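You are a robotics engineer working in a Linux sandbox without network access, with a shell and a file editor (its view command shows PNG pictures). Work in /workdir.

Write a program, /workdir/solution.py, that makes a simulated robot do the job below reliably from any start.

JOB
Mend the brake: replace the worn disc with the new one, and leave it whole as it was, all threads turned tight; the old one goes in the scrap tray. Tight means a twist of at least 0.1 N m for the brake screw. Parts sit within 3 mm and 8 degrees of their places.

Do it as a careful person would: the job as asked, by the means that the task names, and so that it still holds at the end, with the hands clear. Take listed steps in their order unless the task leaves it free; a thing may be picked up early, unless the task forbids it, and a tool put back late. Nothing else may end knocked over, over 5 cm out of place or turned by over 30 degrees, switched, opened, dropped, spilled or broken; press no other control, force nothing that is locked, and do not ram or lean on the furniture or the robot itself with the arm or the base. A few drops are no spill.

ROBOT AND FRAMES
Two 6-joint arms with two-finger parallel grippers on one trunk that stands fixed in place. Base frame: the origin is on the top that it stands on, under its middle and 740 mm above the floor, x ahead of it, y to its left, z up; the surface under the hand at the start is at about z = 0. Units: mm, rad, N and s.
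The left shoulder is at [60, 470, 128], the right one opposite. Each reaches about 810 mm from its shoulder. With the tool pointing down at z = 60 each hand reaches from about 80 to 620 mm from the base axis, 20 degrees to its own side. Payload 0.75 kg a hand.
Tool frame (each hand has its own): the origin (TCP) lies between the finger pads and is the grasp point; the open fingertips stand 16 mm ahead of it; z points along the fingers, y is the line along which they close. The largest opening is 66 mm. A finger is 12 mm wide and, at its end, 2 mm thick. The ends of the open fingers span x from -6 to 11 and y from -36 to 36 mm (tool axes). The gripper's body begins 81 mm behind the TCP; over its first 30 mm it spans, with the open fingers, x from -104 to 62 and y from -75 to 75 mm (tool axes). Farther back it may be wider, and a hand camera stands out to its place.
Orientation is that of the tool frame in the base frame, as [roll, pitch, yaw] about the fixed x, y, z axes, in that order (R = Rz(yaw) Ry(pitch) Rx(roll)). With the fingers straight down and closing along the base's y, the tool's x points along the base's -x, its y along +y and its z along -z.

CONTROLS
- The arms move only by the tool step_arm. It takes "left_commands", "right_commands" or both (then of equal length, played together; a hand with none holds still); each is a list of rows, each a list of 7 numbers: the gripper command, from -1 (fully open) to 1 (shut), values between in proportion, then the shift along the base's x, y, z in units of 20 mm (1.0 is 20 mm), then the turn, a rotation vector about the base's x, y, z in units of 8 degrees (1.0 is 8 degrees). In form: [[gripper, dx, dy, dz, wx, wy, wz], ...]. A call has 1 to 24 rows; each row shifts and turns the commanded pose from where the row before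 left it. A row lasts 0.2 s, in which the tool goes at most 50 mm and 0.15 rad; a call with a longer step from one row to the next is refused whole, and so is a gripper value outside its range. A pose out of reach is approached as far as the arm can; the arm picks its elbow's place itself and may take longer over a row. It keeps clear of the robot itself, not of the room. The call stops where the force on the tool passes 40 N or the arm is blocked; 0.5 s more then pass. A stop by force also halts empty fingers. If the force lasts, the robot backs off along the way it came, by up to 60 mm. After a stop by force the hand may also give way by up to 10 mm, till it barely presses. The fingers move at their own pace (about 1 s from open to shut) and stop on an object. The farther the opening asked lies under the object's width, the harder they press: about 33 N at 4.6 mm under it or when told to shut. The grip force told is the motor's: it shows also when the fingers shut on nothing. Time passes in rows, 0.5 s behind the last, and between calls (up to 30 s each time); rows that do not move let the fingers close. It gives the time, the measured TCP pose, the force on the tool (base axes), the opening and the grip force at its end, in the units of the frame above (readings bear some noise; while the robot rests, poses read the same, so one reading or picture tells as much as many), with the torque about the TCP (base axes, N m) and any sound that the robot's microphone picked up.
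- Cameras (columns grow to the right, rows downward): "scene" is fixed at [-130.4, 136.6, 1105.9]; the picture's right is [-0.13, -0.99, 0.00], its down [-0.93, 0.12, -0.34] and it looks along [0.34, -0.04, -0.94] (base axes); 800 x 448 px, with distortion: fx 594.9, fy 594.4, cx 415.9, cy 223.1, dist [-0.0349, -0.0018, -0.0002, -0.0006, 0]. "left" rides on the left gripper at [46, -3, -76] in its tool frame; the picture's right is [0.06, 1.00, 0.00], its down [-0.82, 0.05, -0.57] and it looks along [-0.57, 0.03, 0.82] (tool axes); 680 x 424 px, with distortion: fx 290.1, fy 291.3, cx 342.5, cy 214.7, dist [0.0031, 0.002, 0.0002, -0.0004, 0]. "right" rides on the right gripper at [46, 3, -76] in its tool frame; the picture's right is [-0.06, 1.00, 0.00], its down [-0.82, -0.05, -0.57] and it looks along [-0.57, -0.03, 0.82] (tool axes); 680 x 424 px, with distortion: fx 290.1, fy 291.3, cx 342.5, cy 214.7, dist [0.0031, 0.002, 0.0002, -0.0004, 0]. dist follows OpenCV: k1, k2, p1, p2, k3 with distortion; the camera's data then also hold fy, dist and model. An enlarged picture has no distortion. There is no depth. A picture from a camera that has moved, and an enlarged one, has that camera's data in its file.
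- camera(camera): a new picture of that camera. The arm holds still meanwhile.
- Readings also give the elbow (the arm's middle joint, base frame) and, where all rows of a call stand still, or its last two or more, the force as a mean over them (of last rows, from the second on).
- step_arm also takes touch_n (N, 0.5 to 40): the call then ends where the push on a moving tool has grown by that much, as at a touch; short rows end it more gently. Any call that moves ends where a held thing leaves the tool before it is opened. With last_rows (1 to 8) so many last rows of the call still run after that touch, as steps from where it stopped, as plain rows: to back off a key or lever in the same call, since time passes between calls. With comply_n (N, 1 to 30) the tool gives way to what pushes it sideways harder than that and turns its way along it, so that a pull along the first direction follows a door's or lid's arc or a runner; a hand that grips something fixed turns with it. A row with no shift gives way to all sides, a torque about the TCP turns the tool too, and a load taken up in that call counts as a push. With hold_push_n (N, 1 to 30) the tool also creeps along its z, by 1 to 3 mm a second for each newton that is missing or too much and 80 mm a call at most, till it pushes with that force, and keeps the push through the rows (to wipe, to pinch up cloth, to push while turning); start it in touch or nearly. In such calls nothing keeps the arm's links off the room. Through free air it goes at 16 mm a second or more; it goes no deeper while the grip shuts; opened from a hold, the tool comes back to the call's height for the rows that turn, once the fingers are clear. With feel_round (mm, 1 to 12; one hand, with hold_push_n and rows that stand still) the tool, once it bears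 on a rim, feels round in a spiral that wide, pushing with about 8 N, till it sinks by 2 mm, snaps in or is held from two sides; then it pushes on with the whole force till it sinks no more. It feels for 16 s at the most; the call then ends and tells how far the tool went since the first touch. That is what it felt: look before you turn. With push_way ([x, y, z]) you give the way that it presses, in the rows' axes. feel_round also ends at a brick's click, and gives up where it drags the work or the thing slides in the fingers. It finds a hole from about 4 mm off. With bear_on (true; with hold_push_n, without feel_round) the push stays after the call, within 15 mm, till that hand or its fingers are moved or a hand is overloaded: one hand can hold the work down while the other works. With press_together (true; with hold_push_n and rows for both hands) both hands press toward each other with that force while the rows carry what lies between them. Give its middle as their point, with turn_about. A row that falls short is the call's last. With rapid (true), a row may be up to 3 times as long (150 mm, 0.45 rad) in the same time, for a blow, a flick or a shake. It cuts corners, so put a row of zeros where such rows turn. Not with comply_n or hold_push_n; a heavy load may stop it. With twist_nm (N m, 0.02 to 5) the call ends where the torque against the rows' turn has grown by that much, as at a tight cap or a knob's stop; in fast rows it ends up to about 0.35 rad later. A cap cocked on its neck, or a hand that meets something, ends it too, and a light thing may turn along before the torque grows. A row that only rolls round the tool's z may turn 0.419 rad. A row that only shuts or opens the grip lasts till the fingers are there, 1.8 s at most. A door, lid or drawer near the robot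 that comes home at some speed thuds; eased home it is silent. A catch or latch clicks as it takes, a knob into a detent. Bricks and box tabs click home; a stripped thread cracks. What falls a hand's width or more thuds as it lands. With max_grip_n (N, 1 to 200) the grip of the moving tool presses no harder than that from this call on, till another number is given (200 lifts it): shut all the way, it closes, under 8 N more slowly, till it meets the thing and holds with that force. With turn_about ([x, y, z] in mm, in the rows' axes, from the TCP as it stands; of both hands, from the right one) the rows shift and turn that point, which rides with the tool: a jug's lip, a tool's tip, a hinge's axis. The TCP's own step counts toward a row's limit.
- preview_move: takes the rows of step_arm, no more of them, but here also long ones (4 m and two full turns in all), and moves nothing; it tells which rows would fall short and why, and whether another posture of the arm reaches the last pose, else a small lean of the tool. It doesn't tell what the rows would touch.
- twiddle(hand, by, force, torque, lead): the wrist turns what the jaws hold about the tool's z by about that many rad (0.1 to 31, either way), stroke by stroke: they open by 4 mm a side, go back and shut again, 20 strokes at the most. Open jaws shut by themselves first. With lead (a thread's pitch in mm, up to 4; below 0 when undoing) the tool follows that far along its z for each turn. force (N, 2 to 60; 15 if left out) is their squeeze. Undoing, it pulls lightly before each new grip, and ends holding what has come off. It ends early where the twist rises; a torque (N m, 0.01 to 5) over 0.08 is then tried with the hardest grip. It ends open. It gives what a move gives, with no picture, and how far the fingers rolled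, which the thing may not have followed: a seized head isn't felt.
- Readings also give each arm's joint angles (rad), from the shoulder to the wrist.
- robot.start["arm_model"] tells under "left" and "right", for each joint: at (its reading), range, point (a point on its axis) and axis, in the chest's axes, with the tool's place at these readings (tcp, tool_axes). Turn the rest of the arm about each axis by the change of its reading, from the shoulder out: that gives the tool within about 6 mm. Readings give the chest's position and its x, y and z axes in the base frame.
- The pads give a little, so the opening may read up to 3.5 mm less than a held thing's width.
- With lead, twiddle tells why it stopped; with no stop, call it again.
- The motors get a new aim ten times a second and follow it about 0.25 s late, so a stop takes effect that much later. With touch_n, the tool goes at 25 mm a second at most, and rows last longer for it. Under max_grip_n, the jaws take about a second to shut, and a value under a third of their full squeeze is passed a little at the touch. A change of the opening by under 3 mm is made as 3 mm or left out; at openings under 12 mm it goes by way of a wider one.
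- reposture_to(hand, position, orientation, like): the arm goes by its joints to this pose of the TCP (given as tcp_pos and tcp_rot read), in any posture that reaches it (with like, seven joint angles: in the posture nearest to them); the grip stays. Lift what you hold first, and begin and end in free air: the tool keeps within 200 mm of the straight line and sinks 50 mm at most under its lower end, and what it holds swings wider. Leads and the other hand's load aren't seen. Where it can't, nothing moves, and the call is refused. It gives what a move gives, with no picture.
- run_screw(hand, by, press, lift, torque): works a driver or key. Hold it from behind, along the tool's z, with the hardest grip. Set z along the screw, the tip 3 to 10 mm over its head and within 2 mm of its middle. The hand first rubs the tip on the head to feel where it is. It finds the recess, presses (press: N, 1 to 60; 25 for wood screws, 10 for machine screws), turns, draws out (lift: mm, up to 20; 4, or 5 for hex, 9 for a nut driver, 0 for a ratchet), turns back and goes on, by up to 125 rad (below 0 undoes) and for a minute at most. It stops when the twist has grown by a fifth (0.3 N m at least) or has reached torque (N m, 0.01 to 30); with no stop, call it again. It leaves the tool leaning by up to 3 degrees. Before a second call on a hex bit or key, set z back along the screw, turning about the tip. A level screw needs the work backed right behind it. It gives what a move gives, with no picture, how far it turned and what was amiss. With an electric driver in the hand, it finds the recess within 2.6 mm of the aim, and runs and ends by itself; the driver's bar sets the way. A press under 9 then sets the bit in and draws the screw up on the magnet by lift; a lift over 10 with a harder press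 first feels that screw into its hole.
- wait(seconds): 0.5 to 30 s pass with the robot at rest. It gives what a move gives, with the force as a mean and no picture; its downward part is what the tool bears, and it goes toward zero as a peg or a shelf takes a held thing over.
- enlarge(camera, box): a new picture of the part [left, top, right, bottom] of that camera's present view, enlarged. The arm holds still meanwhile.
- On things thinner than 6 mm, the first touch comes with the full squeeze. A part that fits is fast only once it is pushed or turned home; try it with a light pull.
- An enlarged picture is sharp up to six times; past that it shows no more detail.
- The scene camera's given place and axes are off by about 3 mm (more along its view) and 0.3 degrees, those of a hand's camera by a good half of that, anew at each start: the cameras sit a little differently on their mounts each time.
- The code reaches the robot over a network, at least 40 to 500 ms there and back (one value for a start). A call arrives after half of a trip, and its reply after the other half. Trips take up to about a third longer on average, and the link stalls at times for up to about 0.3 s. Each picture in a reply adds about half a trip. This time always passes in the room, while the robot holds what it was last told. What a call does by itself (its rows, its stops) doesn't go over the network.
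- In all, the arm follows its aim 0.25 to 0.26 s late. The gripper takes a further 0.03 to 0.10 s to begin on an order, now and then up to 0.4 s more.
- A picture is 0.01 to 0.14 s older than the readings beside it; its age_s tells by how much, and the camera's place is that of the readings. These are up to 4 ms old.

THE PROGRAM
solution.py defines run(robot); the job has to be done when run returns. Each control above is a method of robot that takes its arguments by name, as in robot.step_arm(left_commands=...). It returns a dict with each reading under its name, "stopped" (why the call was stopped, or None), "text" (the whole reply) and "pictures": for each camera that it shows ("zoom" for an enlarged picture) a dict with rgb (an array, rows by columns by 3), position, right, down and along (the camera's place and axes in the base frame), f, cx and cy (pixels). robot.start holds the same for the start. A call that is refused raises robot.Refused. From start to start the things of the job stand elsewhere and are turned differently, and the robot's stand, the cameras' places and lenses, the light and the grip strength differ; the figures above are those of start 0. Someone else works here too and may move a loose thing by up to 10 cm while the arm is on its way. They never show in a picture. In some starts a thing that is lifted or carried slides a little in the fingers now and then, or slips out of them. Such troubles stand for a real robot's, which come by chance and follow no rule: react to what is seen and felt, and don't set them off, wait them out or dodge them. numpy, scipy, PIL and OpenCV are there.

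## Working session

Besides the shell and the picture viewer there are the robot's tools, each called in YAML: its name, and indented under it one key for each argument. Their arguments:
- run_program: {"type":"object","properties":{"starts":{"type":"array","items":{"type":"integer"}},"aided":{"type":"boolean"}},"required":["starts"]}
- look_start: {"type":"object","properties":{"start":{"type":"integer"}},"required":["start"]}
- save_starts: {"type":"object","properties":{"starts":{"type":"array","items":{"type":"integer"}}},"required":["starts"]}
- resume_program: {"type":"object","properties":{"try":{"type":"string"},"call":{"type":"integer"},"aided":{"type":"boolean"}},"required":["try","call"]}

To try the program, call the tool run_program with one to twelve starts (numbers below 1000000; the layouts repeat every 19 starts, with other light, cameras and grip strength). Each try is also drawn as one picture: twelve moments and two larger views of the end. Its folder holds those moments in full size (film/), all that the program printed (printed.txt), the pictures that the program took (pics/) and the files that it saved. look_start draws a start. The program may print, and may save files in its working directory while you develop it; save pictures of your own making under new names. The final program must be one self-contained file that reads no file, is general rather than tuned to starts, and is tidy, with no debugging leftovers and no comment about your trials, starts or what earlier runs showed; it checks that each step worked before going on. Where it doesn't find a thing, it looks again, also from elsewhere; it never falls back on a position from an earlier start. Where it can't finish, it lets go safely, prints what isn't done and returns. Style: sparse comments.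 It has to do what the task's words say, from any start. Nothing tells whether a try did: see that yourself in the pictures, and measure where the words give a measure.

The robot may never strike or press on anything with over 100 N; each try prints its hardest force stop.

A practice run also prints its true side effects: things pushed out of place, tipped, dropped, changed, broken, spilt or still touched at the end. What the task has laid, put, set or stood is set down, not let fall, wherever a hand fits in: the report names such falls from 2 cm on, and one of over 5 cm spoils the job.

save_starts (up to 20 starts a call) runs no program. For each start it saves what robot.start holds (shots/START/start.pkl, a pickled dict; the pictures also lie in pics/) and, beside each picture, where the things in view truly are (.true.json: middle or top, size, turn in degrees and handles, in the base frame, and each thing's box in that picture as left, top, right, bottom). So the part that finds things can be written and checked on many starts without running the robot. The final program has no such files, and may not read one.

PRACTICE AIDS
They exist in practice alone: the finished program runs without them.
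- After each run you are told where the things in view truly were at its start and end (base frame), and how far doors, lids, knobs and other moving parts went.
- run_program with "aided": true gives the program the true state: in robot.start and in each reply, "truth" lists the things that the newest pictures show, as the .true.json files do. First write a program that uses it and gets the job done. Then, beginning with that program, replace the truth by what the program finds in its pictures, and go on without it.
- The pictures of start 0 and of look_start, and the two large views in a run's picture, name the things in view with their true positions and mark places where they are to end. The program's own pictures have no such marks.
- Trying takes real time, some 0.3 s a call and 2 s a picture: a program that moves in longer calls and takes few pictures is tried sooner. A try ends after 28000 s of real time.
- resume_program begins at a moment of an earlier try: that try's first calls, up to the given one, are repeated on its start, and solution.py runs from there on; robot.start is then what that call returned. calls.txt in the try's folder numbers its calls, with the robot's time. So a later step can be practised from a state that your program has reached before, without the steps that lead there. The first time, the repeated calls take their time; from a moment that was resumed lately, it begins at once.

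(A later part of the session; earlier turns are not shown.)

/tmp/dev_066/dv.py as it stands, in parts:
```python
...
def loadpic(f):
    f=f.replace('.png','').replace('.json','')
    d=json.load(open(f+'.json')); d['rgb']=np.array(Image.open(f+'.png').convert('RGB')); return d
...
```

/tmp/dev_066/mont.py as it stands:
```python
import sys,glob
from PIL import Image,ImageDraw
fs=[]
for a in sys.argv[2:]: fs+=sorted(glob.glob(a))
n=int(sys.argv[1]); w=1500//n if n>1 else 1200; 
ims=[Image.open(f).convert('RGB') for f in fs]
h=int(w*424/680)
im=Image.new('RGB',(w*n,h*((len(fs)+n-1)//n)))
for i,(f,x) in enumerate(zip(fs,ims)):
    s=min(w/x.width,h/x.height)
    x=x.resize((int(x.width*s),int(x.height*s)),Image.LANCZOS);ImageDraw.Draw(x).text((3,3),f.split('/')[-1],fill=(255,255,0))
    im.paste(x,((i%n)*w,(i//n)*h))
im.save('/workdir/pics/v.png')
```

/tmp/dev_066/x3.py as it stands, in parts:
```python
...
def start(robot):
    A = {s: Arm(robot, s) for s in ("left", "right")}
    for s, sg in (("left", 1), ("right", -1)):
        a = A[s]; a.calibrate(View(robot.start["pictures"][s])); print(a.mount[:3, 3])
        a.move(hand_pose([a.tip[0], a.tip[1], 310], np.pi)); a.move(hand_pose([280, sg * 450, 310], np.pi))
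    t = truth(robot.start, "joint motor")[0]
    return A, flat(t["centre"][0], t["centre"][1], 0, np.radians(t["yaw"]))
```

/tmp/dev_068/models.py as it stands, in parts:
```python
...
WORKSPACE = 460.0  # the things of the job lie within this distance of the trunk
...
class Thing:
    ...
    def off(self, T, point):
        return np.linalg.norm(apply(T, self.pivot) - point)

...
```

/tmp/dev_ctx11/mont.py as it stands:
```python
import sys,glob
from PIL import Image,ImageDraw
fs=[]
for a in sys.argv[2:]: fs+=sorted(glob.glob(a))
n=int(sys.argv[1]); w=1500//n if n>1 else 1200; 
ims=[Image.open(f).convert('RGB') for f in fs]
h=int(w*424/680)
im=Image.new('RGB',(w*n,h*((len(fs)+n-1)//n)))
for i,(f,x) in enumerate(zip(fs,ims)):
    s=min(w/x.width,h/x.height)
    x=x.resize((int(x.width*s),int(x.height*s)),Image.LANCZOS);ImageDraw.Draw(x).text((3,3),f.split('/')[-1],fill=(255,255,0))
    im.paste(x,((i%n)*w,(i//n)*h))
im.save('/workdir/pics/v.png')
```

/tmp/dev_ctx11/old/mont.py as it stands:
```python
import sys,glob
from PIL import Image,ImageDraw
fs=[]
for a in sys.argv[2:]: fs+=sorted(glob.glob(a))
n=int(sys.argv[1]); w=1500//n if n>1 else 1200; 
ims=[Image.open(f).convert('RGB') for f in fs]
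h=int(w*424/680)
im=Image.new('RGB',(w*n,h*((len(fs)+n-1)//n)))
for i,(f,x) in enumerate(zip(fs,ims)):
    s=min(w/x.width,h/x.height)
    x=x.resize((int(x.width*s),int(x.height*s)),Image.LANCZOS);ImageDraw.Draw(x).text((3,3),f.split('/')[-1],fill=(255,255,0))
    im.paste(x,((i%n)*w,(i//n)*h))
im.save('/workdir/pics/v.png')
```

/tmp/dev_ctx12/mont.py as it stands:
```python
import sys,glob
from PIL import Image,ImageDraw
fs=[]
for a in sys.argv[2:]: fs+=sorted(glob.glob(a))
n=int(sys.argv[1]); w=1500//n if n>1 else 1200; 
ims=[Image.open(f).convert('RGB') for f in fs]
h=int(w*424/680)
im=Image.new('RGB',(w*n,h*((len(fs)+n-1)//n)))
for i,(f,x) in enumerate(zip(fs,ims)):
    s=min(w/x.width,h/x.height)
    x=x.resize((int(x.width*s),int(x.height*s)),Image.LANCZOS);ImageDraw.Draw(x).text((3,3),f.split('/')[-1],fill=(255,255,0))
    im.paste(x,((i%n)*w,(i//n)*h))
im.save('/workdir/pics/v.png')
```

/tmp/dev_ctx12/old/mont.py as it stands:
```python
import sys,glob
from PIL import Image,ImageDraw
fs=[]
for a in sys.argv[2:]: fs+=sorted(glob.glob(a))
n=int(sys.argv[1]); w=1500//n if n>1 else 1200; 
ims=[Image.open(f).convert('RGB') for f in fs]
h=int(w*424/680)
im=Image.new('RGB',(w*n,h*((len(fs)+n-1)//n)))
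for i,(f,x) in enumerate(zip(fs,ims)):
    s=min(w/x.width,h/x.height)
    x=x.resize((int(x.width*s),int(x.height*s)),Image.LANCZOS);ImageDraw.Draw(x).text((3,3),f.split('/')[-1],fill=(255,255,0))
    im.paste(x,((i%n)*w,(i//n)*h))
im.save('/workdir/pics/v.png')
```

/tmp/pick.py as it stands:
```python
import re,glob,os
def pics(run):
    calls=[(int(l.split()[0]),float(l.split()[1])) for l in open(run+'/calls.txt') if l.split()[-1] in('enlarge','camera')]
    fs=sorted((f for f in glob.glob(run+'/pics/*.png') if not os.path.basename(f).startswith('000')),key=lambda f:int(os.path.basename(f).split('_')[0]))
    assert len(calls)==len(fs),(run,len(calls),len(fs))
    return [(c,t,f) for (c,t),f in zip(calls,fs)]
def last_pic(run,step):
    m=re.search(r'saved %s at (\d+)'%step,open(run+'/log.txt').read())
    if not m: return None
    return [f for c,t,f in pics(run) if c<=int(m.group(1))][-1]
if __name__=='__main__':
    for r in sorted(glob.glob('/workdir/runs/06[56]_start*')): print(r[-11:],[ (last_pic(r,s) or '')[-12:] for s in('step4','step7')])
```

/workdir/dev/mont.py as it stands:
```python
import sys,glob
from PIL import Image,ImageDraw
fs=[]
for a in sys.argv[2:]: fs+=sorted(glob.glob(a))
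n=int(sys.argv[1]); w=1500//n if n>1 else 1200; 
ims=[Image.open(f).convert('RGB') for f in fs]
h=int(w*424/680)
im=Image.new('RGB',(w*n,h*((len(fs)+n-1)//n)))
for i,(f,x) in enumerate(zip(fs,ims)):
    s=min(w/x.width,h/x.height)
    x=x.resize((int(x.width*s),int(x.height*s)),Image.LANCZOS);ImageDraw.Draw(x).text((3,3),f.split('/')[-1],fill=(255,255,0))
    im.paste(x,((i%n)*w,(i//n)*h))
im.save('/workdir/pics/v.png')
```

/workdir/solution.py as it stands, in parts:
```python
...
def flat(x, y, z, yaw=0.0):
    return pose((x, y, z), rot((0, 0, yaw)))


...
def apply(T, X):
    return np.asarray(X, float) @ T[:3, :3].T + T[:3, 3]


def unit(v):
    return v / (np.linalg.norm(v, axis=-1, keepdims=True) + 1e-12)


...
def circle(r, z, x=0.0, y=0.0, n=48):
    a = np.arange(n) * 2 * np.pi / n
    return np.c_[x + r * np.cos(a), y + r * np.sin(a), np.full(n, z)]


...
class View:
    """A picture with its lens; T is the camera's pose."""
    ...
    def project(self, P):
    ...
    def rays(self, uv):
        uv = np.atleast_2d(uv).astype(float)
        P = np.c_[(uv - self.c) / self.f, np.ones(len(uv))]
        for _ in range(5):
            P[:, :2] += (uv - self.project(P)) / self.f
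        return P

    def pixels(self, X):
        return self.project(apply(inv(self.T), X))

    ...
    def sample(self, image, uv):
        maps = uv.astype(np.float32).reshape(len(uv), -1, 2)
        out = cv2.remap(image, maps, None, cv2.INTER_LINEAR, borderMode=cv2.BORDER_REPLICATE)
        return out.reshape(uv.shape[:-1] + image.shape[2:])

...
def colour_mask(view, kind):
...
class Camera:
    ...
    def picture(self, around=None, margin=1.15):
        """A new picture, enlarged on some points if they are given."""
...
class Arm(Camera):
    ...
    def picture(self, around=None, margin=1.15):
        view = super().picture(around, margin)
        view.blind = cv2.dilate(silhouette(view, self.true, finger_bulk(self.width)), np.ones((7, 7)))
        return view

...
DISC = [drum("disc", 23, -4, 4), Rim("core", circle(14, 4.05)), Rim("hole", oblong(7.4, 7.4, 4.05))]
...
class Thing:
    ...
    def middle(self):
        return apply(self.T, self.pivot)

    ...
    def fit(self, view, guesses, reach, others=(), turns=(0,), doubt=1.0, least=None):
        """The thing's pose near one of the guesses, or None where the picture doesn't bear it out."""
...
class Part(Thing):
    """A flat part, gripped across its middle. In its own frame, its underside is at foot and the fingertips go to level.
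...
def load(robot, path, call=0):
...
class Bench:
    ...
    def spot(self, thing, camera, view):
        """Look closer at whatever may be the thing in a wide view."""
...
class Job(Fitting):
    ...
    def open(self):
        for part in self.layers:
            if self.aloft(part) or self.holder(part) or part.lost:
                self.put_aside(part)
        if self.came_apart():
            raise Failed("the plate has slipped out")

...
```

View /workdir/pics/v.png

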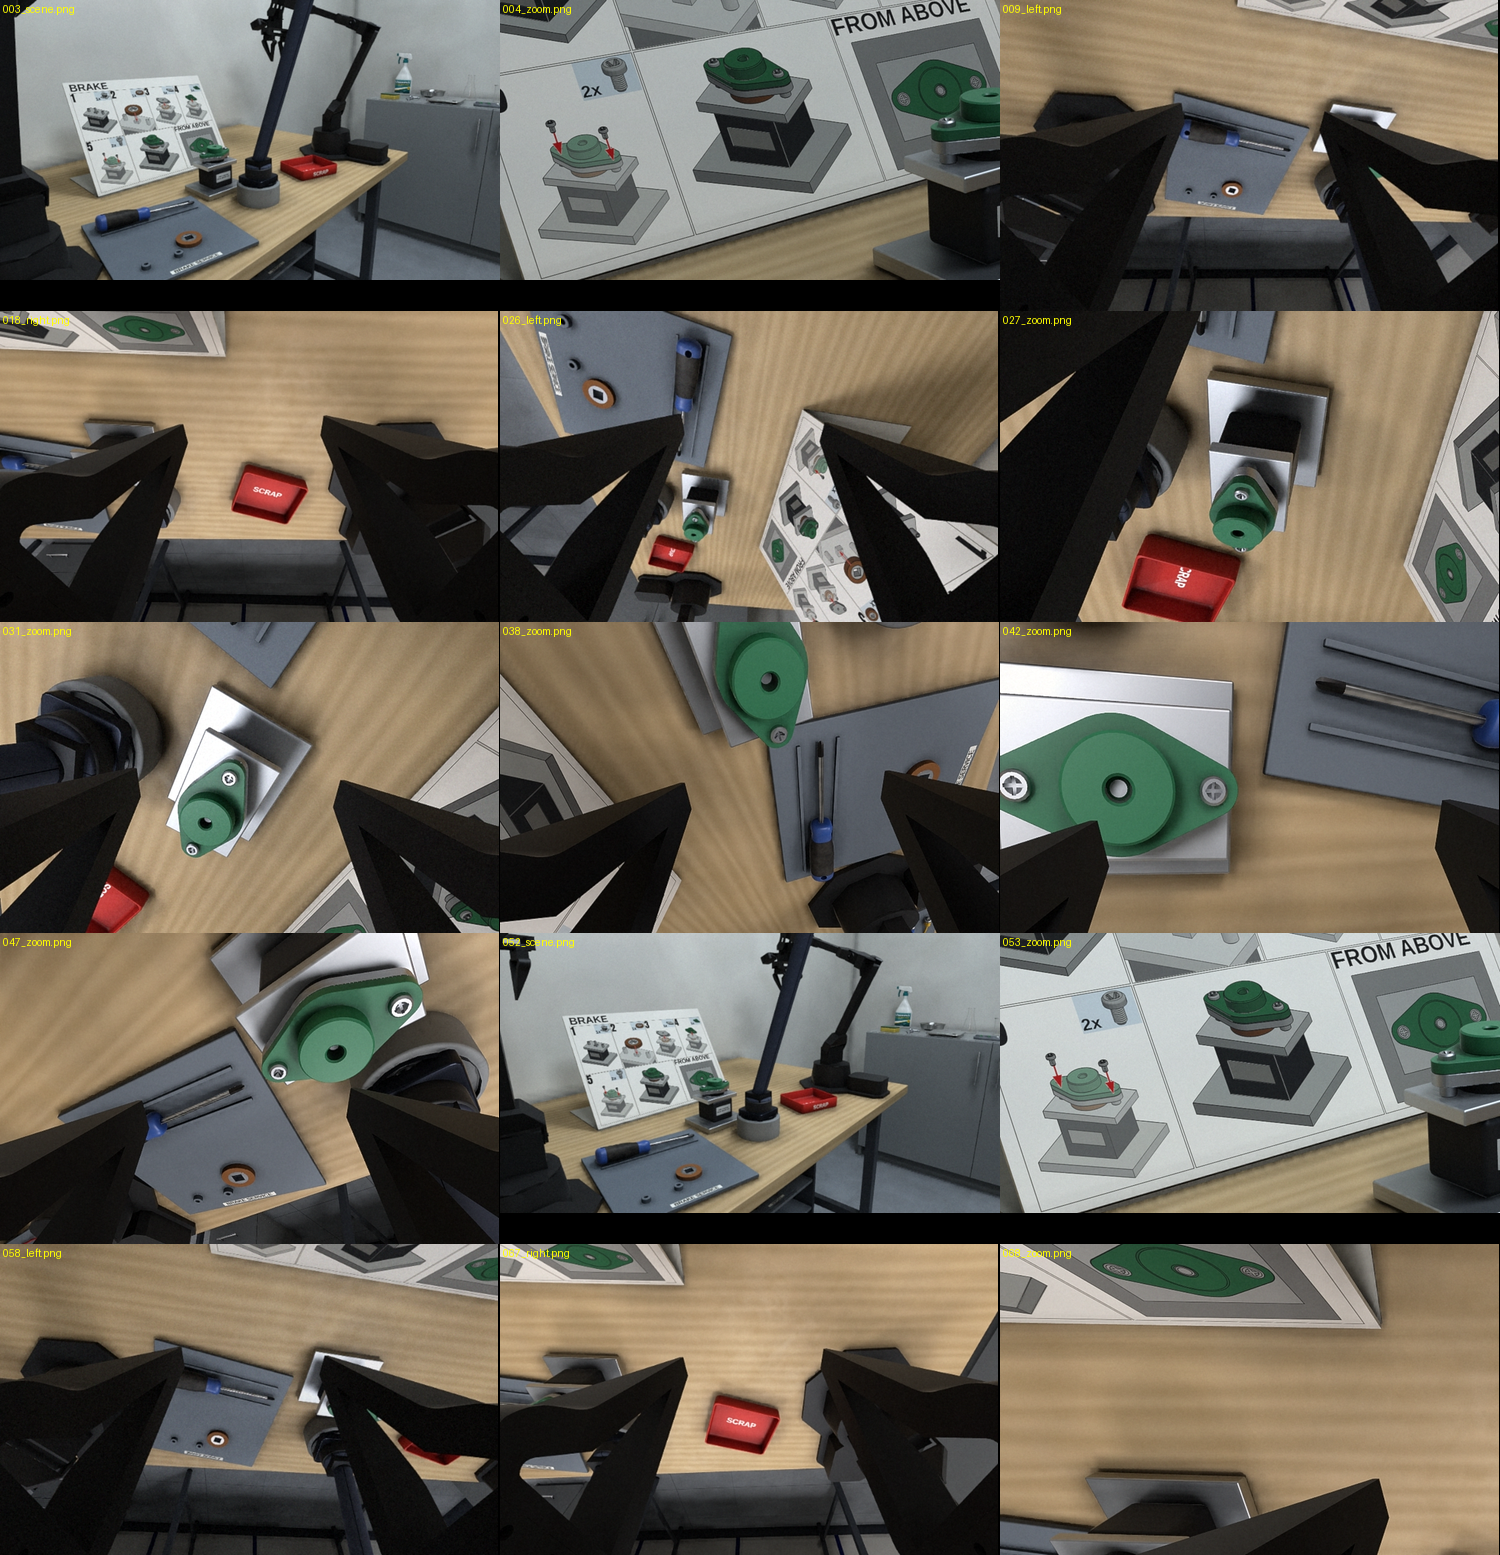

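save_starts:
  starts: [200,201,202,203,204,205,206,207,208,209,210,211,212,213,214,215,216,217,218,219]

```text
shots/200: start.pkl, pics/000_scene.true.json, pics/000_right.true.json, pics/000_left.true.json
shots/201: start.pkl, pics/000_scene.true.json, pics/000_right.true.json, pics/000_left.true.json
shots/202: start.pkl, pics/000_scene.true.json, pics/000_right.true.json, pics/000_left.true.json
shots/203: start.pkl, pics/000_scene.true.json, pics/000_right.true.json, pics/000_left.true.json
shots/204: start.pkl, pics/000_scene.true.json, pics/000_right.true.json, pics/000_left.true.json
shots/205: start.pkl, pics/000_scene.true.json, pics/000_right.true.json, pics/000_left.true.json
shots/206: start.pkl, pics/000_scene.true.json, pics/000_right.true.json, pics/000_left.true.json
shots/207: start.pkl, pics/000_scene.true.json, pics/000_right.true.json, pics/000_left.true.json
shots/208: start.pkl, pics/000_scene.true.json, pics/000_right.true.json, pics/000_left.true.json
shots/209: start.pkl, pics/000_scene.true.json, pics/000_right.true.json, pics/000_left.true.json
shots/210: start.pkl, pics/000_scene.true.json, pics/000_right.true.json, pics/000_left.true.json
shots/211: start.pkl, pics/000_scene.true.json, pics/000_right.true.json, pics/000_left.true.json
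shots/212: start.pkl, pics/000_scene.true.json, pics/000_right.true.json, pics/000_left.true.json
shots/213: start.pkl, pics/000_scene.true.json, pics/000_right.true.json, pics/000_left.true.json
shots/214: start.pkl, pics/000_scene.true.json, pics/000_right.true.json, pics/000_left.true.json
shots/215: start.pkl, pics/000_scene.true.json, pics/000_right.true.json, pics/000_left.true.json
shots/216: start.pkl, pics/000_scene.true.json, pics/000_right.true.json, pics/000_left.true.json
shots/217: start.pkl, pics/000_scene.true.json, pics/000_right.true.json, pics/000_left.true.json
shots/218: start.pkl, pics/000_scene.true.json, pics/000_right.true.json, pics/000_left.true.json
shots/219: start.pkl, pics/000_scene.true.json, pics/000_right.true.json, pics/000_left.true.json
```

save_starts:
  starts: [220,221,222,223,224,225,226,227,228,229,230,231,232,233,234,235,236,237,238,80]

```text
shots/220: start.pkl, pics/000_scene.true.json, pics/000_right.true.json, pics/000_left.true.json
shots/221: start.pkl, pics/000_scene.true.json, pics/000_right.true.json, pics/000_left.true.json
shots/222: start.pkl, pics/000_scene.true.json, pics/000_right.true.json, pics/000_left.true.json
shots/223: start.pkl, pics/000_scene.true.json, pics/000_right.true.json, pics/000_left.true.json
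shots/224: start.pkl, pics/000_scene.true.json, pics/000_right.true.json, pics/000_left.true.json
shots/225: start.pkl, pics/000_scene.true.json, pics/000_right.true.json, pics/000_left.true.json
shots/226: start.pkl, pics/000_scene.true.json, pics/000_right.true.json, pics/000_left.true.json
shots/227: start.pkl, pics/000_scene.true.json, pics/000_right.true.json, pics/000_left.true.json
shots/228: start.pkl, pics/000_scene.true.json, pics/000_right.true.json, pics/000_left.true.json
shots/229: start.pkl, pics/000_scene.true.json, pics/000_right.true.json, pics/000_left.true.json
shots/230: start.pkl, pics/000_scene.true.json, pics/000_right.true.json, pics/000_left.true.json
shots/231: start.pkl, pics/000_scene.true.json, pics/000_right.true.json, pics/000_left.true.json
shots/232: start.pkl, pics/000_scene.true.json, pics/000_right.true.json, pics/000_left.true.json
shots/233: start.pkl, pics/000_scene.true.json, pics/000_right.true.json, pics/000_left.true.json
shots/234: start.pkl, pics/000_scene.true.json, pics/000_right.true.json, pics/000_left.true.json
shots/235: start.pkl, pics/000_scene.true.json, pics/000_right.true.json, pics/000_left.true.json
shots/236: start.pkl, pics/000_scene.true.json, pics/000_right.true.json, pics/000_left.true.json
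shots/237: start.pkl, pics/000_scene.true.json, pics/000_right.true.json, pics/000_left.true.json
shots/238: start.pkl, pics/000_scene.true.json, pics/000_right.true.json, pics/000_left.true.json
shots/80: start.pkl, pics/000_scene.true.json, pics/000_right.true.json, pics/000_left.true.json
```

```bash
cd /workdir; cat > dev/t38.py <<'E'
"""offline: find things in the scene picture of every saved start"""
import sys,glob,os,pickle,time; sys.path[:0]=['/workdir','/workdir/dev']; sys.dont_write_bytecode=True; os.chdir('/tmp')
import solution as S; from solution import *
L=pickle.load(open('/workdir/dev/layouts.pkl','rb')); DR=pickle.load(open('/workdir/dev/drivers.pkl','rb'))
fits=[]; S.log=lambda *a:fits.append(a)
class R:
    def __init__(s,k): s.start=pickle.load(open(f'/workdir/shots/{k}/start.pkl','rb'))
    def camera(s,camera): return s.start
    def enlarge(s,camera,box):
        p=s.start['pictures'][camera]; v=View(p); k=v.w/(box[2]-box[0])
        q=dict(p,f=p['f']*k,fy=p['f']*k,cx=(p['cx']+.5-box[0])*k-.5,cy=(p['cy']+.5-box[1])*k-.5,dist=np.zeros(5))
        y,x=np.mgrid[:v.h,:v.w]; uv=v.project(np.c_[(x.ravel()-q['cx'])/q['f'],(y.ravel()-q['cy'])/q['f'],np.ones(x.size)]).reshape(v.h,v.w,2).astype(np.float32)
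        q['rgb']=cv2.remap(v.rgb,uv,None,cv2.INTER_CUBIC); return dict(pictures=dict(zoom=q))
ks=[int(x) for x in sys.argv[1:]] or sorted(int(os.path.basename(d)) for d in glob.glob('/workdir/shots/*'))
for k in ks:
    r=R(k); job=Job(r); view=job.scene.picture(); l=L[k%19]; c=view.T[:3,3]; out=[]
    for th,n in((job.motor,'joint motor'),(job.tray,'scrap tray'),(job.driver,'cross screwdriver'),(job.new,'new disc')):
        fits.clear(); th.lost=True; ok=job.spot(th,job.scene,view)
        true=np.array(l[n]['centre'][:2]) if th is not job.driver else apply(DR[k%19],th.pivot)[:2] if k%19 in DR else apply(flat(*l[n]['centre'][:2],0,np.radians(l[n]['yaw'])),(-48,0,0))[:2] if n in l else None
        if not ok: out.append('%s MISSED(%d)'%(th.name[:3],len(fits))); continue
        e=np.linalg.norm(th.middle[:2]-true) if true is not None else -1
        out.append('%s %s e%.0f%s'%(th.name[:3],fits[-1][2][:4],e,'!!' if e>15 else ''))
    print(k,k%19,c.round().astype(int),'el %.0f'%np.degrees(np.arcsin(unit(c-(150,0,50))[2])),' | '.join(out),flush=True)
E
(python dev/t38.py 80 $(seq 200 218) > /tmp/a.txt & python dev/t38.py $(seq 219 238) > /tmp/b.txt; wait; cat /tmp/a.txt /tmp/b.txt)
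```

```text
80 4 [-476  578  330] el 18 mot MISSED(1) | tra MISSED(1) | dri 0.83 e51!! | new 0.71 e11
200 10 [ 397   94 1100] el 76 mot 0.61 e5 | tra MISSED(1) | dri 0.57 e7 | new 0.66 e5
201 11 [  -4 -789  425] el 25 mot MISSED(3) | tra MISSED(0) | dri MISSED(0) | new MISSED(1)
202 12 [355 748 560] el 33 mot 0.69 e3 | tra 0.66 e3 | dri MISSED(1) | new MISSED(2)
203 13 [-148 -253 1110] el 70 mot MISSED(3) | tra 0.53 e3 | dri 0.46 e6 | new 0.64 e6
204 14 [727 625 383] el 21 mot 0.64 e6 | tra 0.54 e12 | dri 0.49 e19!! | new MISSED(3)
205 15 [559 703 527] el 30 mot MISSED(3) | tra 0.66 e8 | dri 0.61 e11 | new MISSED(2)
206 16 [-522 -590  383] el 20 mot MISSED(3) | tra 0.54 e15!! | dri MISSED(1) | new MISSED(2)
207 17 [-556 -535  398] el 21 mot MISSED(3) | tra 0.55 e10 | dri MISSED(1) | new MISSED(2)
208 18 [-88 -55 992] el 75 mot MISSED(2) | tra 0.62 e5 | dri 0.65 e6 | new 0.66 e9
209 0 [ -65  288 1115] el 71 mot MISSED(2) | tra MISSED(1) | dri 0.82 e18!! | new MISSED(2)
210 1 [-286  317  751] el 52 mot MISSED(3) | tra MISSED(1) | dri 0.91 e7 | new 0.60 e5
211 2 [-199  492  948] el 56 mot MISSED(3) | tra 0.52 e3 | dri 0.87 e2 | new MISSED(2)
212 3 [ 416  -34 1094] el 76 mot MISSED(2) | tra 0.72 e7 | dri 0.81 e12 | new MISSED(3)
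213 4 [-138  243  935] el 67 mot MISSED(3) | tra MISSED(1) | dri 0.71 e53!! | new MISSED(2)
214 5 [-379  178 1441] el 68 mot MISSED(2) | tra MISSED(1) | dri 0.52 e2 | new MISSED(2)
215 6 [617 732 341] el 19 mot 0.63 e8 | tra 0.63 e3 | dri MISSED(0) | new 0.79 e11
216 7 [-271  656  444] el 27 mot MISSED(3) | tra MISSED(1) | dri 0.56 e8 | new 0.65 e6
217 8 [-120   64 1146] el 76 mot MISSED(3) | tra MISSED(1) | dri 0.66 e8 | new 0.74 e8
218 9 [-466  465  376] el 23 mot MISSED(3) | tra MISSED(1) | dri 0.85 e3 | new 0.71 e13
219 10 [ 338  280 1117] el 72 mot MISSED(2) | tra 0.65 e7 | dri 0.65 e5 | new 0.60 e10
220 11 [-152   12  959] el 72 mot MISSED(2) | tra 0.77 e4 | dri 0.63 e4 | new 0.67 e4
221 12 [723 636 532] el 29 mot 0.64 e1 | tra 0.62 e1 | dri 0.49 e5 | new MISSED(6)
222 13 [ -76 -219 1054] el 73 mot MISSED(2) | tra MISSED(1) | dri 0.54 e4 | new 0.68 e8
223 14 [ 388  157 1000] el 73 mot MISSED(3) | tra 0.60 e11 | dri 0.63 e13 | new MISSED(3)
224 15 [449 225 950] el 67 mot MISSED(3) | tra 0.60 e3 | dri MISSED(1) | new MISSED(2)
225 16 [-132  574  944] el 54 mot MISSED(3) | tra MISSED(1) | dri MISSED(0) | new MISSED(2)
226 17 [-176  204 1074] el 69 mot MISSED(3) | tra MISSED(1) | dri 0.60 e2 | new MISSED(2)
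227 18 [-131  -42  979] el 73 mot MISSED(3) | tra 0.62 e5 | dri 0.68 e12 | new 0.70 e6
228 0 [-313 -408  785] el 50 mot 0.71 e9 | tra 0.75 e9 | dri 0.64 e29!! | new MISSED(2)
229 1 [-284  585  347] el 22 mot MISSED(3) | tra MISSED(1) | dri 0.63 e13 | new 0.67 e10
230 2 [-106 -125 1100] el 75 mot MISSED(2) | tra MISSED(1) | dri 0.61 e4 | new MISSED(2)
231 3 [519 814 468] el 25 mot MISSED(3) | tra 0.63 e5 | dri MISSED(1) | new MISSED(2)
232 4 [-298 -582  685] el 41 mot MISSED(3) | tra 0.63 e5 | dri 0.57 e52!! | new MISSED(2)
233 5 [-391 -698  723] el 37 mot MISSED(3) | tra 0.63 e11 | dri 0.53 e18!! | new MISSED(2)
234 6 [792 533 442] el 25 mot 0.73 e11 | tra 0.64 e12 | dri 0.57 e12 | new 0.62 e14
235 7 [-388  613  357] el 21 mot MISSED(1) | tra MISSED(1) | dri 0.77 e20!! | new 0.72 e21!!
236 8 [-168  -34 1155] el 74 mot MISSED(3) | tra MISSED(1) | dri 0.52 e14 | new MISSED(1)
237 9 [-423  482  449] el 28 mot MISSED(3) | tra MISSED(1) | dri 0.84 e9 | new 0.70 e2
238 10 [ 347 -129 1127] el 78 mot MISSED(3) | tra 0.59 e1 | dri 0.81 e5 | new 0.69 e3
```

```bash
cd /workdir; sed -e '/^ks=/,$d' dev/t38.py > dev/t39.py; cat >> dev/t39.py <<'E'
ks=[int(x) for x in sys.argv[1:]] or sorted(int(os.path.basename(d)) for d in glob.glob('/workdir/shots/*'))
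import json
rows=[]
for k in ks:
    r=R(k); job=Job(r); view=job.scene.picture(); l=L[k%19]; c=view.T[:3,3]; out=[]; bad=False
    tj=json.load(open(f'/workdir/shots/{k}/pics/000_scene.true.json')); tj=tj if isinstance(tj,list) else list(tj.values())[0]
    seen={t['name'] for t in tj}
    for th,n in((job.motor,'joint motor'),(job.tray,'scrap tray'),(job.new,'new disc')):
        true=np.array(l[n]['centre'][:2]); G=[T for T in th.guesses(view) if th.off(T,0)<WORKSPACE]
        e=sorted(np.linalg.norm(apply(T,th.pivot)[:2]-true) for T in G)
        if e and e[0]<60:
            T=min(G,key=lambda T:np.linalg.norm(apply(T,th.pivot)[:2]-true)); close=job.scene.picture(apply(T,th.corners),1.3)
            H=[X for X in th.guesses(close) if th.off(X,apply(T,th.pivot))<40] or [T]
            p=np.r_[true,apply(T,th.pivot)[2]]; u=unit(p-c); d=min(np.linalg.norm(np.cross(apply(X,th.pivot)-p,u)) for X in H)
            out.append('%s %d %2.0f %2.0f'%(th.name[:3],len(G),e[0],d)); bad|=d>14
        else: out.append('%s %d NONE%s'%(th.name[:3],len(G),'' if n in seen else '(hidden)')); bad|=n in seen
    if bad: rows.append((np.degrees(np.arcsin(unit(c-(150,0,50))[2])),k,k%19,' | '.join(out)))
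for r in sorted(rows): print('el %.0f %d %d %s'%r)
print(len(rows),'of',len(ks))
E
python dev/t39.py
```

```text
Traceback (most recent call last):
  File "/workdir/dev/t39.py", line 20, in <module>
    seen={t['name'] for t in tj}
                             ^^
TypeError: 'float' object is not iterable
```

```bash
cd /workdir; head -c 300 shots/200/pics/000_scene.true.json; sed -i 's/list(tj.values())\[0\]/[v for v in tj.values() if isinstance(v,list)][0]/' dev/t39.py; python dev/t39.py
```

```text
{"time_s": 0.0, "things": [{"name": "joint motor", "centre": [130.0, 51.0, 52.0], "size": [120.0, 100.0, 104.0], "yaw": 68.0, "tilt": 0, "foot_top_z": [0.0, 104.0], "box": [377, 233, 455, 307]}, {"name": "new disc", "centre": [60.0, -206.0, 13.0], "size": [46.0, 46.0, 8.0], "yaw": 176.0, "tilt": 0, el 18 80 4 mot 1 NONE | tra 1  2  1 | new 2  6  3
el 20 206 16 mot 3  7  5 | tra 1 12  6 | new 2 17 17
el 21 235 7 mot 1 NONE | tra 1 26  9 | new 3 10  6
el 21 70003 7 mot 3 20  7 | tra 1 21 20 | new 2  5  3
el 22 229 1 mot 3 15  8 | tra 1 30 29 | new 3  6  5
el 22 7 7 mot 3  8  4 | tra 1 41 30 | new 3 14  9
el 23 218 9 mot 3 14  6 | tra 1 15 15 | new 1  5  4
el 25 201 11 mot 3 10  5 | tra 0 NONE | new 1 21  8
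el 27 216 7 mot 3 17  7 | tra 1 26 25 | new 2 10  6
el 28 237 9 mot 3 29 12 | tra 1 32 24 | new 2 13  8
el 45 90210 17 mot 3  7  5 | tra 1  3  3 | new 1 NONE
el 52 210 1 mot 3  1  1 | tra 1 21 19 | new 2  2  3
el 67 224 15 mot 3  5  4 | tra 1 16 16 | new 2 NONE
el 68 214 5 mot 2  4  4 | tra 1 16 15 | new 2  3  3
el 69 13 13 mot 3  2  2 | tra 1  5  5 | new 1 NONE
el 70 777 17 mot 2 11 11 | tra 1 14 14 | new 1 NONE
el 72 15 15 mot 3  5  5 | tra 1  3  3 | new 2 NONE
el 73 314159 13 mot 2 12 12 | tra 1 17 16 | new 2 11 10
el 74 236 8 mot 3 10  9 | tra 1  7  7 | new 1 NONE
19 of 79
```

```bash
cd /workdir; cat > /tmp/oc.py <<'E'
import sys,glob,os,re; sys.path[:0]=['/workdir','/workdir/dev','/tmp']; sys.dont_write_bytecode=True; os.chdir('/tmp')
import solution as S; from solution import *; from dv import loadpic
from pick import pics
S.log=lambda *a:None
D=Part("d",DISC,-4,-2.5,46,8,.7,[(0,0)],[0],[0],range(0,90,10),None); D.T=None
for run in sorted(glob.glob('/workdir/runs/06[568]_start*')):
    log=open(run+'/log.txt').read()
    try: P=pics(run)
    except AssertionError: continue
    out=[]
    for name in('worn disc','new disc'):
        m=re.search(r'take %s .* ([\d.]+)\n'%name,log)
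        if not m: continue
        t=float(m.group(1)); f=[f for c,tt,f in P if tt>t][0]   # first picture in the hand
        v=View(loadpic(f)); u=v.rays([v.w/2,v.h/2])[0]; p=apply(v.T,unit(u)*105)
        T=D.fit(v,[flat(*p)],25,turns=D.turns)
        if T is None: out.append(name[:3]+' nofit'); continue
        uv=v.pixels(apply(T,circle(18.5,4))); c=np.median(v.sample(v.rgb,uv[None])[0],0)+4
        out.append('%s %s r/g %.2f r/b %.2f mask %.2f'%(name[:3],c.astype(int),c[0]/c[1],c[0]/c[2],v.sample(colour_mask(v,'orange'),uv[None]).mean()))
    if out: print(run[-11:],' | '.join(out),flush=True)
E
python /tmp/oc.py; grep -h -m1 "fit new disc" runs/06[568]_start*/log.txt | awk '{print $4}' | sort | tr '\n' ' '
```

```text
065_start38 wor [27 24 19] r/g 1.10 r/b 1.38 mask 0.00 | new [135  88  51] r/g 1.53 r/b 2.66 mask 1.00
065_start41 wor [32 28 26] r/g 1.14 r/b 1.23 mask 0.00 | new [64 37 22] r/g 1.71 r/b 2.91 mask 1.00
065_start42 wor [52 43 37] r/g 1.20 r/b 1.39 mask 0.00 | new [128  83  52] r/g 1.54 r/b 2.46 mask 1.00
065_start43 wor [15 15 12] r/g 1.00 r/b 1.20 mask 0.00 | new [106  71  41] r/g 1.48 r/b 2.55 mask 1.00
065_start45 wor [53 46 37] r/g 1.16 r/b 1.45 mask 0.00
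065_start46 wor [42 39 35] r/g 1.08 r/b 1.18 mask 0.00 | new [97 67 42] r/g 1.45 r/b 2.31 mask 1.00
065_start52 wor [11  9  8] r/g 1.16 r/b 1.38 mask 0.00 | new [142  99  68] r/g 1.43 r/b 2.09 mask 1.00
065_start55 wor [21 20 19] r/g 1.02 r/b 1.11 mask 0.00 | new [139 104  74] r/g 1.34 r/b 1.88 mask 1.00
065_start56 new [68 39 21] r/g 1.72 r/b 3.24 mask 0.94
066_start57 wor [37 31 26] r/g 1.19 r/b 1.42 mask 0.00 | new [113  72  42] r/g 1.57 r/b 2.69 mask 1.00
066_start58 wor [20 18 17] r/g 1.11 r/b 1.18 mask 0.00 | new [49 54 55] r/g 0.92 r/b 0.90 mask 0.00
066_start59 wor [21 17 16] r/g 1.23 r/b 1.34 mask 0.00 | new [144  95  64] r/g 1.51 r/b 2.26 mask 1.00
066_start61 new [113  78  53] r/g 1.45 r/b 2.13 mask 1.00
066_start62 wor [18 19 19] r/g 0.95 r/b 0.95 mask 0.00 | new [134 122  99] r/g 1.10 r/b 1.36 mask 0.00
066_start63 wor [26 22 19] r/g 1.18 r/b 1.33 mask 0.00 | new [134  87  57] r/g 1.53 r/b 2.35 mask 1.00
066_start64 wor nofit
066_start67 wor [22 19 16] r/g 1.18 r/b 1.41 mask 0.00 | new [136  86  49] r/g 1.59 r/b 2.76 mask 1.00
066_start71 wor [14 12 11] r/g 1.12 r/b 1.22 mask 0.00 | new [157 107  70] r/g 1.46 r/b 2.23 mask 1.00
066_start73 wor [22 20 16] r/g 1.07 r/b 1.33 mask 0.00 | new [63 38 19] r/g 1.67 r/b 3.34 mask 1.00
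066_start75 new [87 53 28] r/g 1.64 r/b 3.05 mask 1.00
068_start80 wor [32 28 26] r/g 1.14 r/b 1.21 mask 0.00 | new [93 92 93] r/g 1.01 r/b 1.00 mask 0.00
068_start81 wor [14 13 12] r/g 1.08 r/b 1.17 mask 0.00 | new [148  97  59] r/g 1.53 r/b 2.51 mask 1.00
068_start83 wor [50 46 44] r/g 1.09 r/b 1.15 mask 0.00 | new [141  90  55] r/g 1.57 r/b 2.57 mask 1.00
068_start84 wor [31 31 29] r/g 1.00 r/b 1.07 mask 0.00 | new [115  77  46] r/g 1.48 r/b 2.47 mask 1.00
068_start88 wor [25 21 18] r/g 1.21 r/b 1.42 mask 0.00 | new [130  82  48] r/g 1.59 r/b 2.72 mask 1.00
068_start89 wor [30 27 24] r/g 1.11 r/b 1.27 mask 0.00 | new [109  75  47] r/g 1.45 r/b 2.32 mask 1.00
068_start90 wor [10  9  8] r/g 1.11 r/b 1.18 mask 0.00 | new [104  69  44] r/g 1.50 r/b 2.34 mask 1.00
068_start91 wor [14 12  9] r/g 1.21 r/b 1.53 mask 0.00 | new [106  69  41] r/g 1.53 r/b 2.60 mask 1.00
068_start93 new [117  82  61] r/g 1.43 r/b 1.92 mask 1.00
068_start94 wor [47 37 31] r/g 1.25 r/b 1.52 mask 0.00 | new [108  68  39] r/g 1.59 r/b 2.77 mask 1.00
0.15 0.19 0.25 0.27 0.37 0.75 0.86 0.96 0.97 0.97 0.97 0.97 0.98 0.98 0.99 0.99 0.99 0.99 0.99 0.99 1.00 1.00 1.00 1.00 1.00 1.00 1.00 1.00 1.00 1.00 1.00 1.00 1.00 1.00 1.00 1.00 
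```

```bash
cd /workdir; grep -v "lower\|unsettled\|^  File\|^    [a-z~^]\|Traceback" runs/068_start86/log.txt | sed -n '1,200p' | grep -v "fit motor" | cut -c1-150 | head -50; cd runs/068_start86/pics; ls | grep png | sort -n | tr '\n' ' ' | cut -c1-900
```

```text
  fit driver 0.42 73 [ -41.1  -308.12   40.84] [12.28 -1.82 16.84] [11.73 -7.81  1.63]
  fit new disc 1.00 145 [  58.92 -214.37   11.31] [-0.31 -0.21  1.31] [-0.12  0.1  39.11]
  fit tray 0.93 583 [ 88.   228.02  28.28] [ 0.44 -1.32  3.28] [  0.36  -0.46 177.7 ]
  fit driver 0.88 118 [ -43.84 -293.81   24.61] [-13.91   6.58   0.61] [-166.91    0.17   -3.9 ]
saved step1 at 32 t 66.0
  driver 0.87 90 1 [-110.99   -0.59  102.56    1.37   -0.41   80.51] roll 8 w 66.0 74.2
pick right [ 15. -51.] 31.114270192715146 -0.35825054490826336 3.8636144776241297
  driver 0.88 91 1 [-111.21   -0.56  102.47    1.21   -0.45   80.72] roll 6 w 66.0 74.2
  driver 0.88 106 1 [-111.39    1.13   74.8    -0.12    0.46   47.81] roll -0 w 30.9 77.6
  gripping [-1.53 -1.48 -1.98] [-0.03 -0.86 -0.08] [10.  -8.3 23.6]
  deeper [-2.67 -2.83 -2.35] [-0.66  0.05  0.35] [ 9.1 -0.9  8.7] 25.8 q1 1.286
  driver 0.90 111 1 [-106.23    2.72   53.48    2.65    0.51   18.11] roll -0 w 23.1 88.4
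  driver 0.91 112 1 [-105.48    2.66   56.77    2.61    0.45   19.07] roll -0 w 23.1 98.5
  driver 0.82 58 35 [-18.93   9.33 254.85 -17.67   6.81 140.39] roll 14 w 50.0 107.8
  driver 0.82 56 49 [-45.5   -4.6  208.43 -16.54  -1.21  97.7 ] roll -6 w 50.0 110.8
  driver 0.54 129 49 [ 52.01 -17.83 163.55  26.    -3.87  52.92] roll -1 w 42.2 117.0
TROUBLE undoing the screws the driver is not where it should be 117.0
           ~~~~~~~~~~~^^^^^^^^^^^^^^^^^^^^^^^^^^^^^^^^^^^^^^^^^^^^^^^^^^^^^^^^^^^^^^^^^^^^^^^^^^^^^^^^^^^^^^^^^^^^^^^^^^^^^^^^^^^
                                        ~~~~~~~~~~~~^^^^^
    D = self.see_driver(taker, D, reach, 9, giver, views)
<run_path>.Failed: the driver is not where it should be
  driver 0.89 100 1 [-97.87   2.97  72.62   3.53   0.49  19.51] roll -4 w 22.4 149.0
  driver 0.80 59 49 [-18.26  -0.82 253.68 -16.95   1.27 139.21] roll -0 w 49.0 158.4
  driver 0.82 54 49 [-37.31  -5.13 214.02 -12.06  -2.54 102.37] roll 5 w 49.0 161.8
  driver 0.73 175 49 [ 48.99  -2.2  159.48  21.35  -0.57  48.38] roll -4 w 42.2 165.9
  driver 0.56 169 49 [  1.8    1.16 136.46   0.84   0.79  21.97] roll 1 w 42.2 176.1
  driver 0.58 116 49 [ -0.76   1.82 135.19   1.81  -0.21  20.73] roll -1 w 42.2 184.5
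  taking [-0.99 -0.96 -1.1 ] [ 0.04  0.1  -0.07] roll 28
  driver 0.58 157 49 [  2.38  -2.39 140.67   2.08  -0.38  26.19] roll 2 w 41.8 195.3
TROUBLE undoing the screws the driver was not taken over 200.7
           ~~~~~~~~~~~^^^^^^^^^^^^^^^^^^^^^^^^^^^^^^^^^^^^^^^^^^^^^^^^^^^^^^^^^^^^^^^^^^^^^^^^^^^^^^^^^^^^^^^^^^^^^^^^^^^^^^^^^^^
                                        ~~~~~~~~~~~~^^^^^
<run_path>.Failed: the driver was not taken over
  driver 0.92 101 1 [-94.74   2.86  78.19   3.79   0.45  19.92] roll -4 w 22.4 228.0
  driver 0.76 58 49 [-10.55   6.8  244.32 -10.44   5.44 129.83] roll 5 w 51.7 237.5
  driver 0.75 64 49 [  3.5   -1.12 223.87   2.54  -0.5  109.38] roll 0 w 51.7 242.9
  driver 0.80 175 35 [  4.8    0.1  160.3    4.42  -0.1   45.8 ] roll -1 w 41.8 247.5
  driver 0.60 158 49 [ -1.2    4.53 144.75   0.68   1.95  30.29] roll -2 w 41.8 256.2
  driver 0.56 167 49 [ -6.28  -1.08 132.74  -3.73   0.21  18.28] roll 2 w 41.8 264.3
  driver 0.68 155 49 [  3.3   -1.38 142.61   3.52  -1.07  28.11] roll 5 w 41.8 272.6
TROUBLE undoing the screws the driver was not taken over 276.0
           ~~~~~~~~~~~^^^^^^^^^^^^^^^^^^^^^^^^^^^^^^^^^^^^^^^^^^^^^^^^^^^^^^^^^^^^^^^^^^^^^^^^^^^^^^^^^^^^^^^^^^^^^^^^^^^^^^^^^^^
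                                        ~~~~~~~~~~~~^^^^^
<run_path>.Failed: the driver was not taken over
  driver 0.94 103 1 [-94.21   2.85  79.45   3.73   0.45  20.19] roll -7 w 22.4 304.6
  driver 0.79 60 49 [ -9.6    9.13 243.26  -9.97   6.95 128.78] roll 4 w 51.7 314.0
  driver 0.78 70 49 [  0.11   1.42 215.54   1.03   1.54 101.04] roll 1 w 51.7 320.4
  driver 0.76 169 49 [  2.26  -1.35 167.94   2.11  -0.91  53.45] roll -1 w 41.8 326.1
  driver 0.58 127 49 [ -0.56   2.79 143.11   2.71   0.99  28.67] roll 0 w 41.8 335.9
  driver 0.50 145 49 [ -4.17  -2.26 136.13  -3.02  -1.44  21.64] roll -1 w 41.8 343.6
000_left.png 000_right.png 000_scene.png 003_scene.png 004_zoom.png 008_zoom.png 015_zoom.png 019_scene.png 020_zoom.png 021_scene.png 022_zoom.png 023_zoom.png 024_zoom.png 029_left.png 038_right.png 039_zoom.png 043_right.png 044_right.png 047_right.png 060_right.png 065_right.png 070_left.png 073_left.png 079_left.png 089_scene.png 090_zoom.png 094_right.png 099_left.png 101_left.png 105_left.png 114_left.png 122_left.png 132_left.png 144_scene.png 145_zoom.png 148_right.png 153_left.png 157_left.png 161_left.png 169_left.png 177_left.png 184_left.png 195_scene.png 196_zoom.png 199_right.png 204_left.png 209_left.png 213_left.png 222_left.png 228_left.png 237_scene.png 238_zoom.png 241_right.png 245_left.png 252_left.png 255_left.png 264_left.png 268_left.png 277_scene.png 278_zoom.png 281_right.png 285_left.png 290_left.png 292_left.png 300_left.png 304_left.png 313_scene.png 314_zoo
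```

```bash
cd /workdir/runs/068_start86/pics; python ../../../dev/mont.py 3 065_right.png 070_left.png 073_left.png 079_left.png 094_right.png 101_left.png 105_left.png 114_left.png 122_left.png 161_left.png 169_left.png 177_left.png
```

```text
(no output)
```

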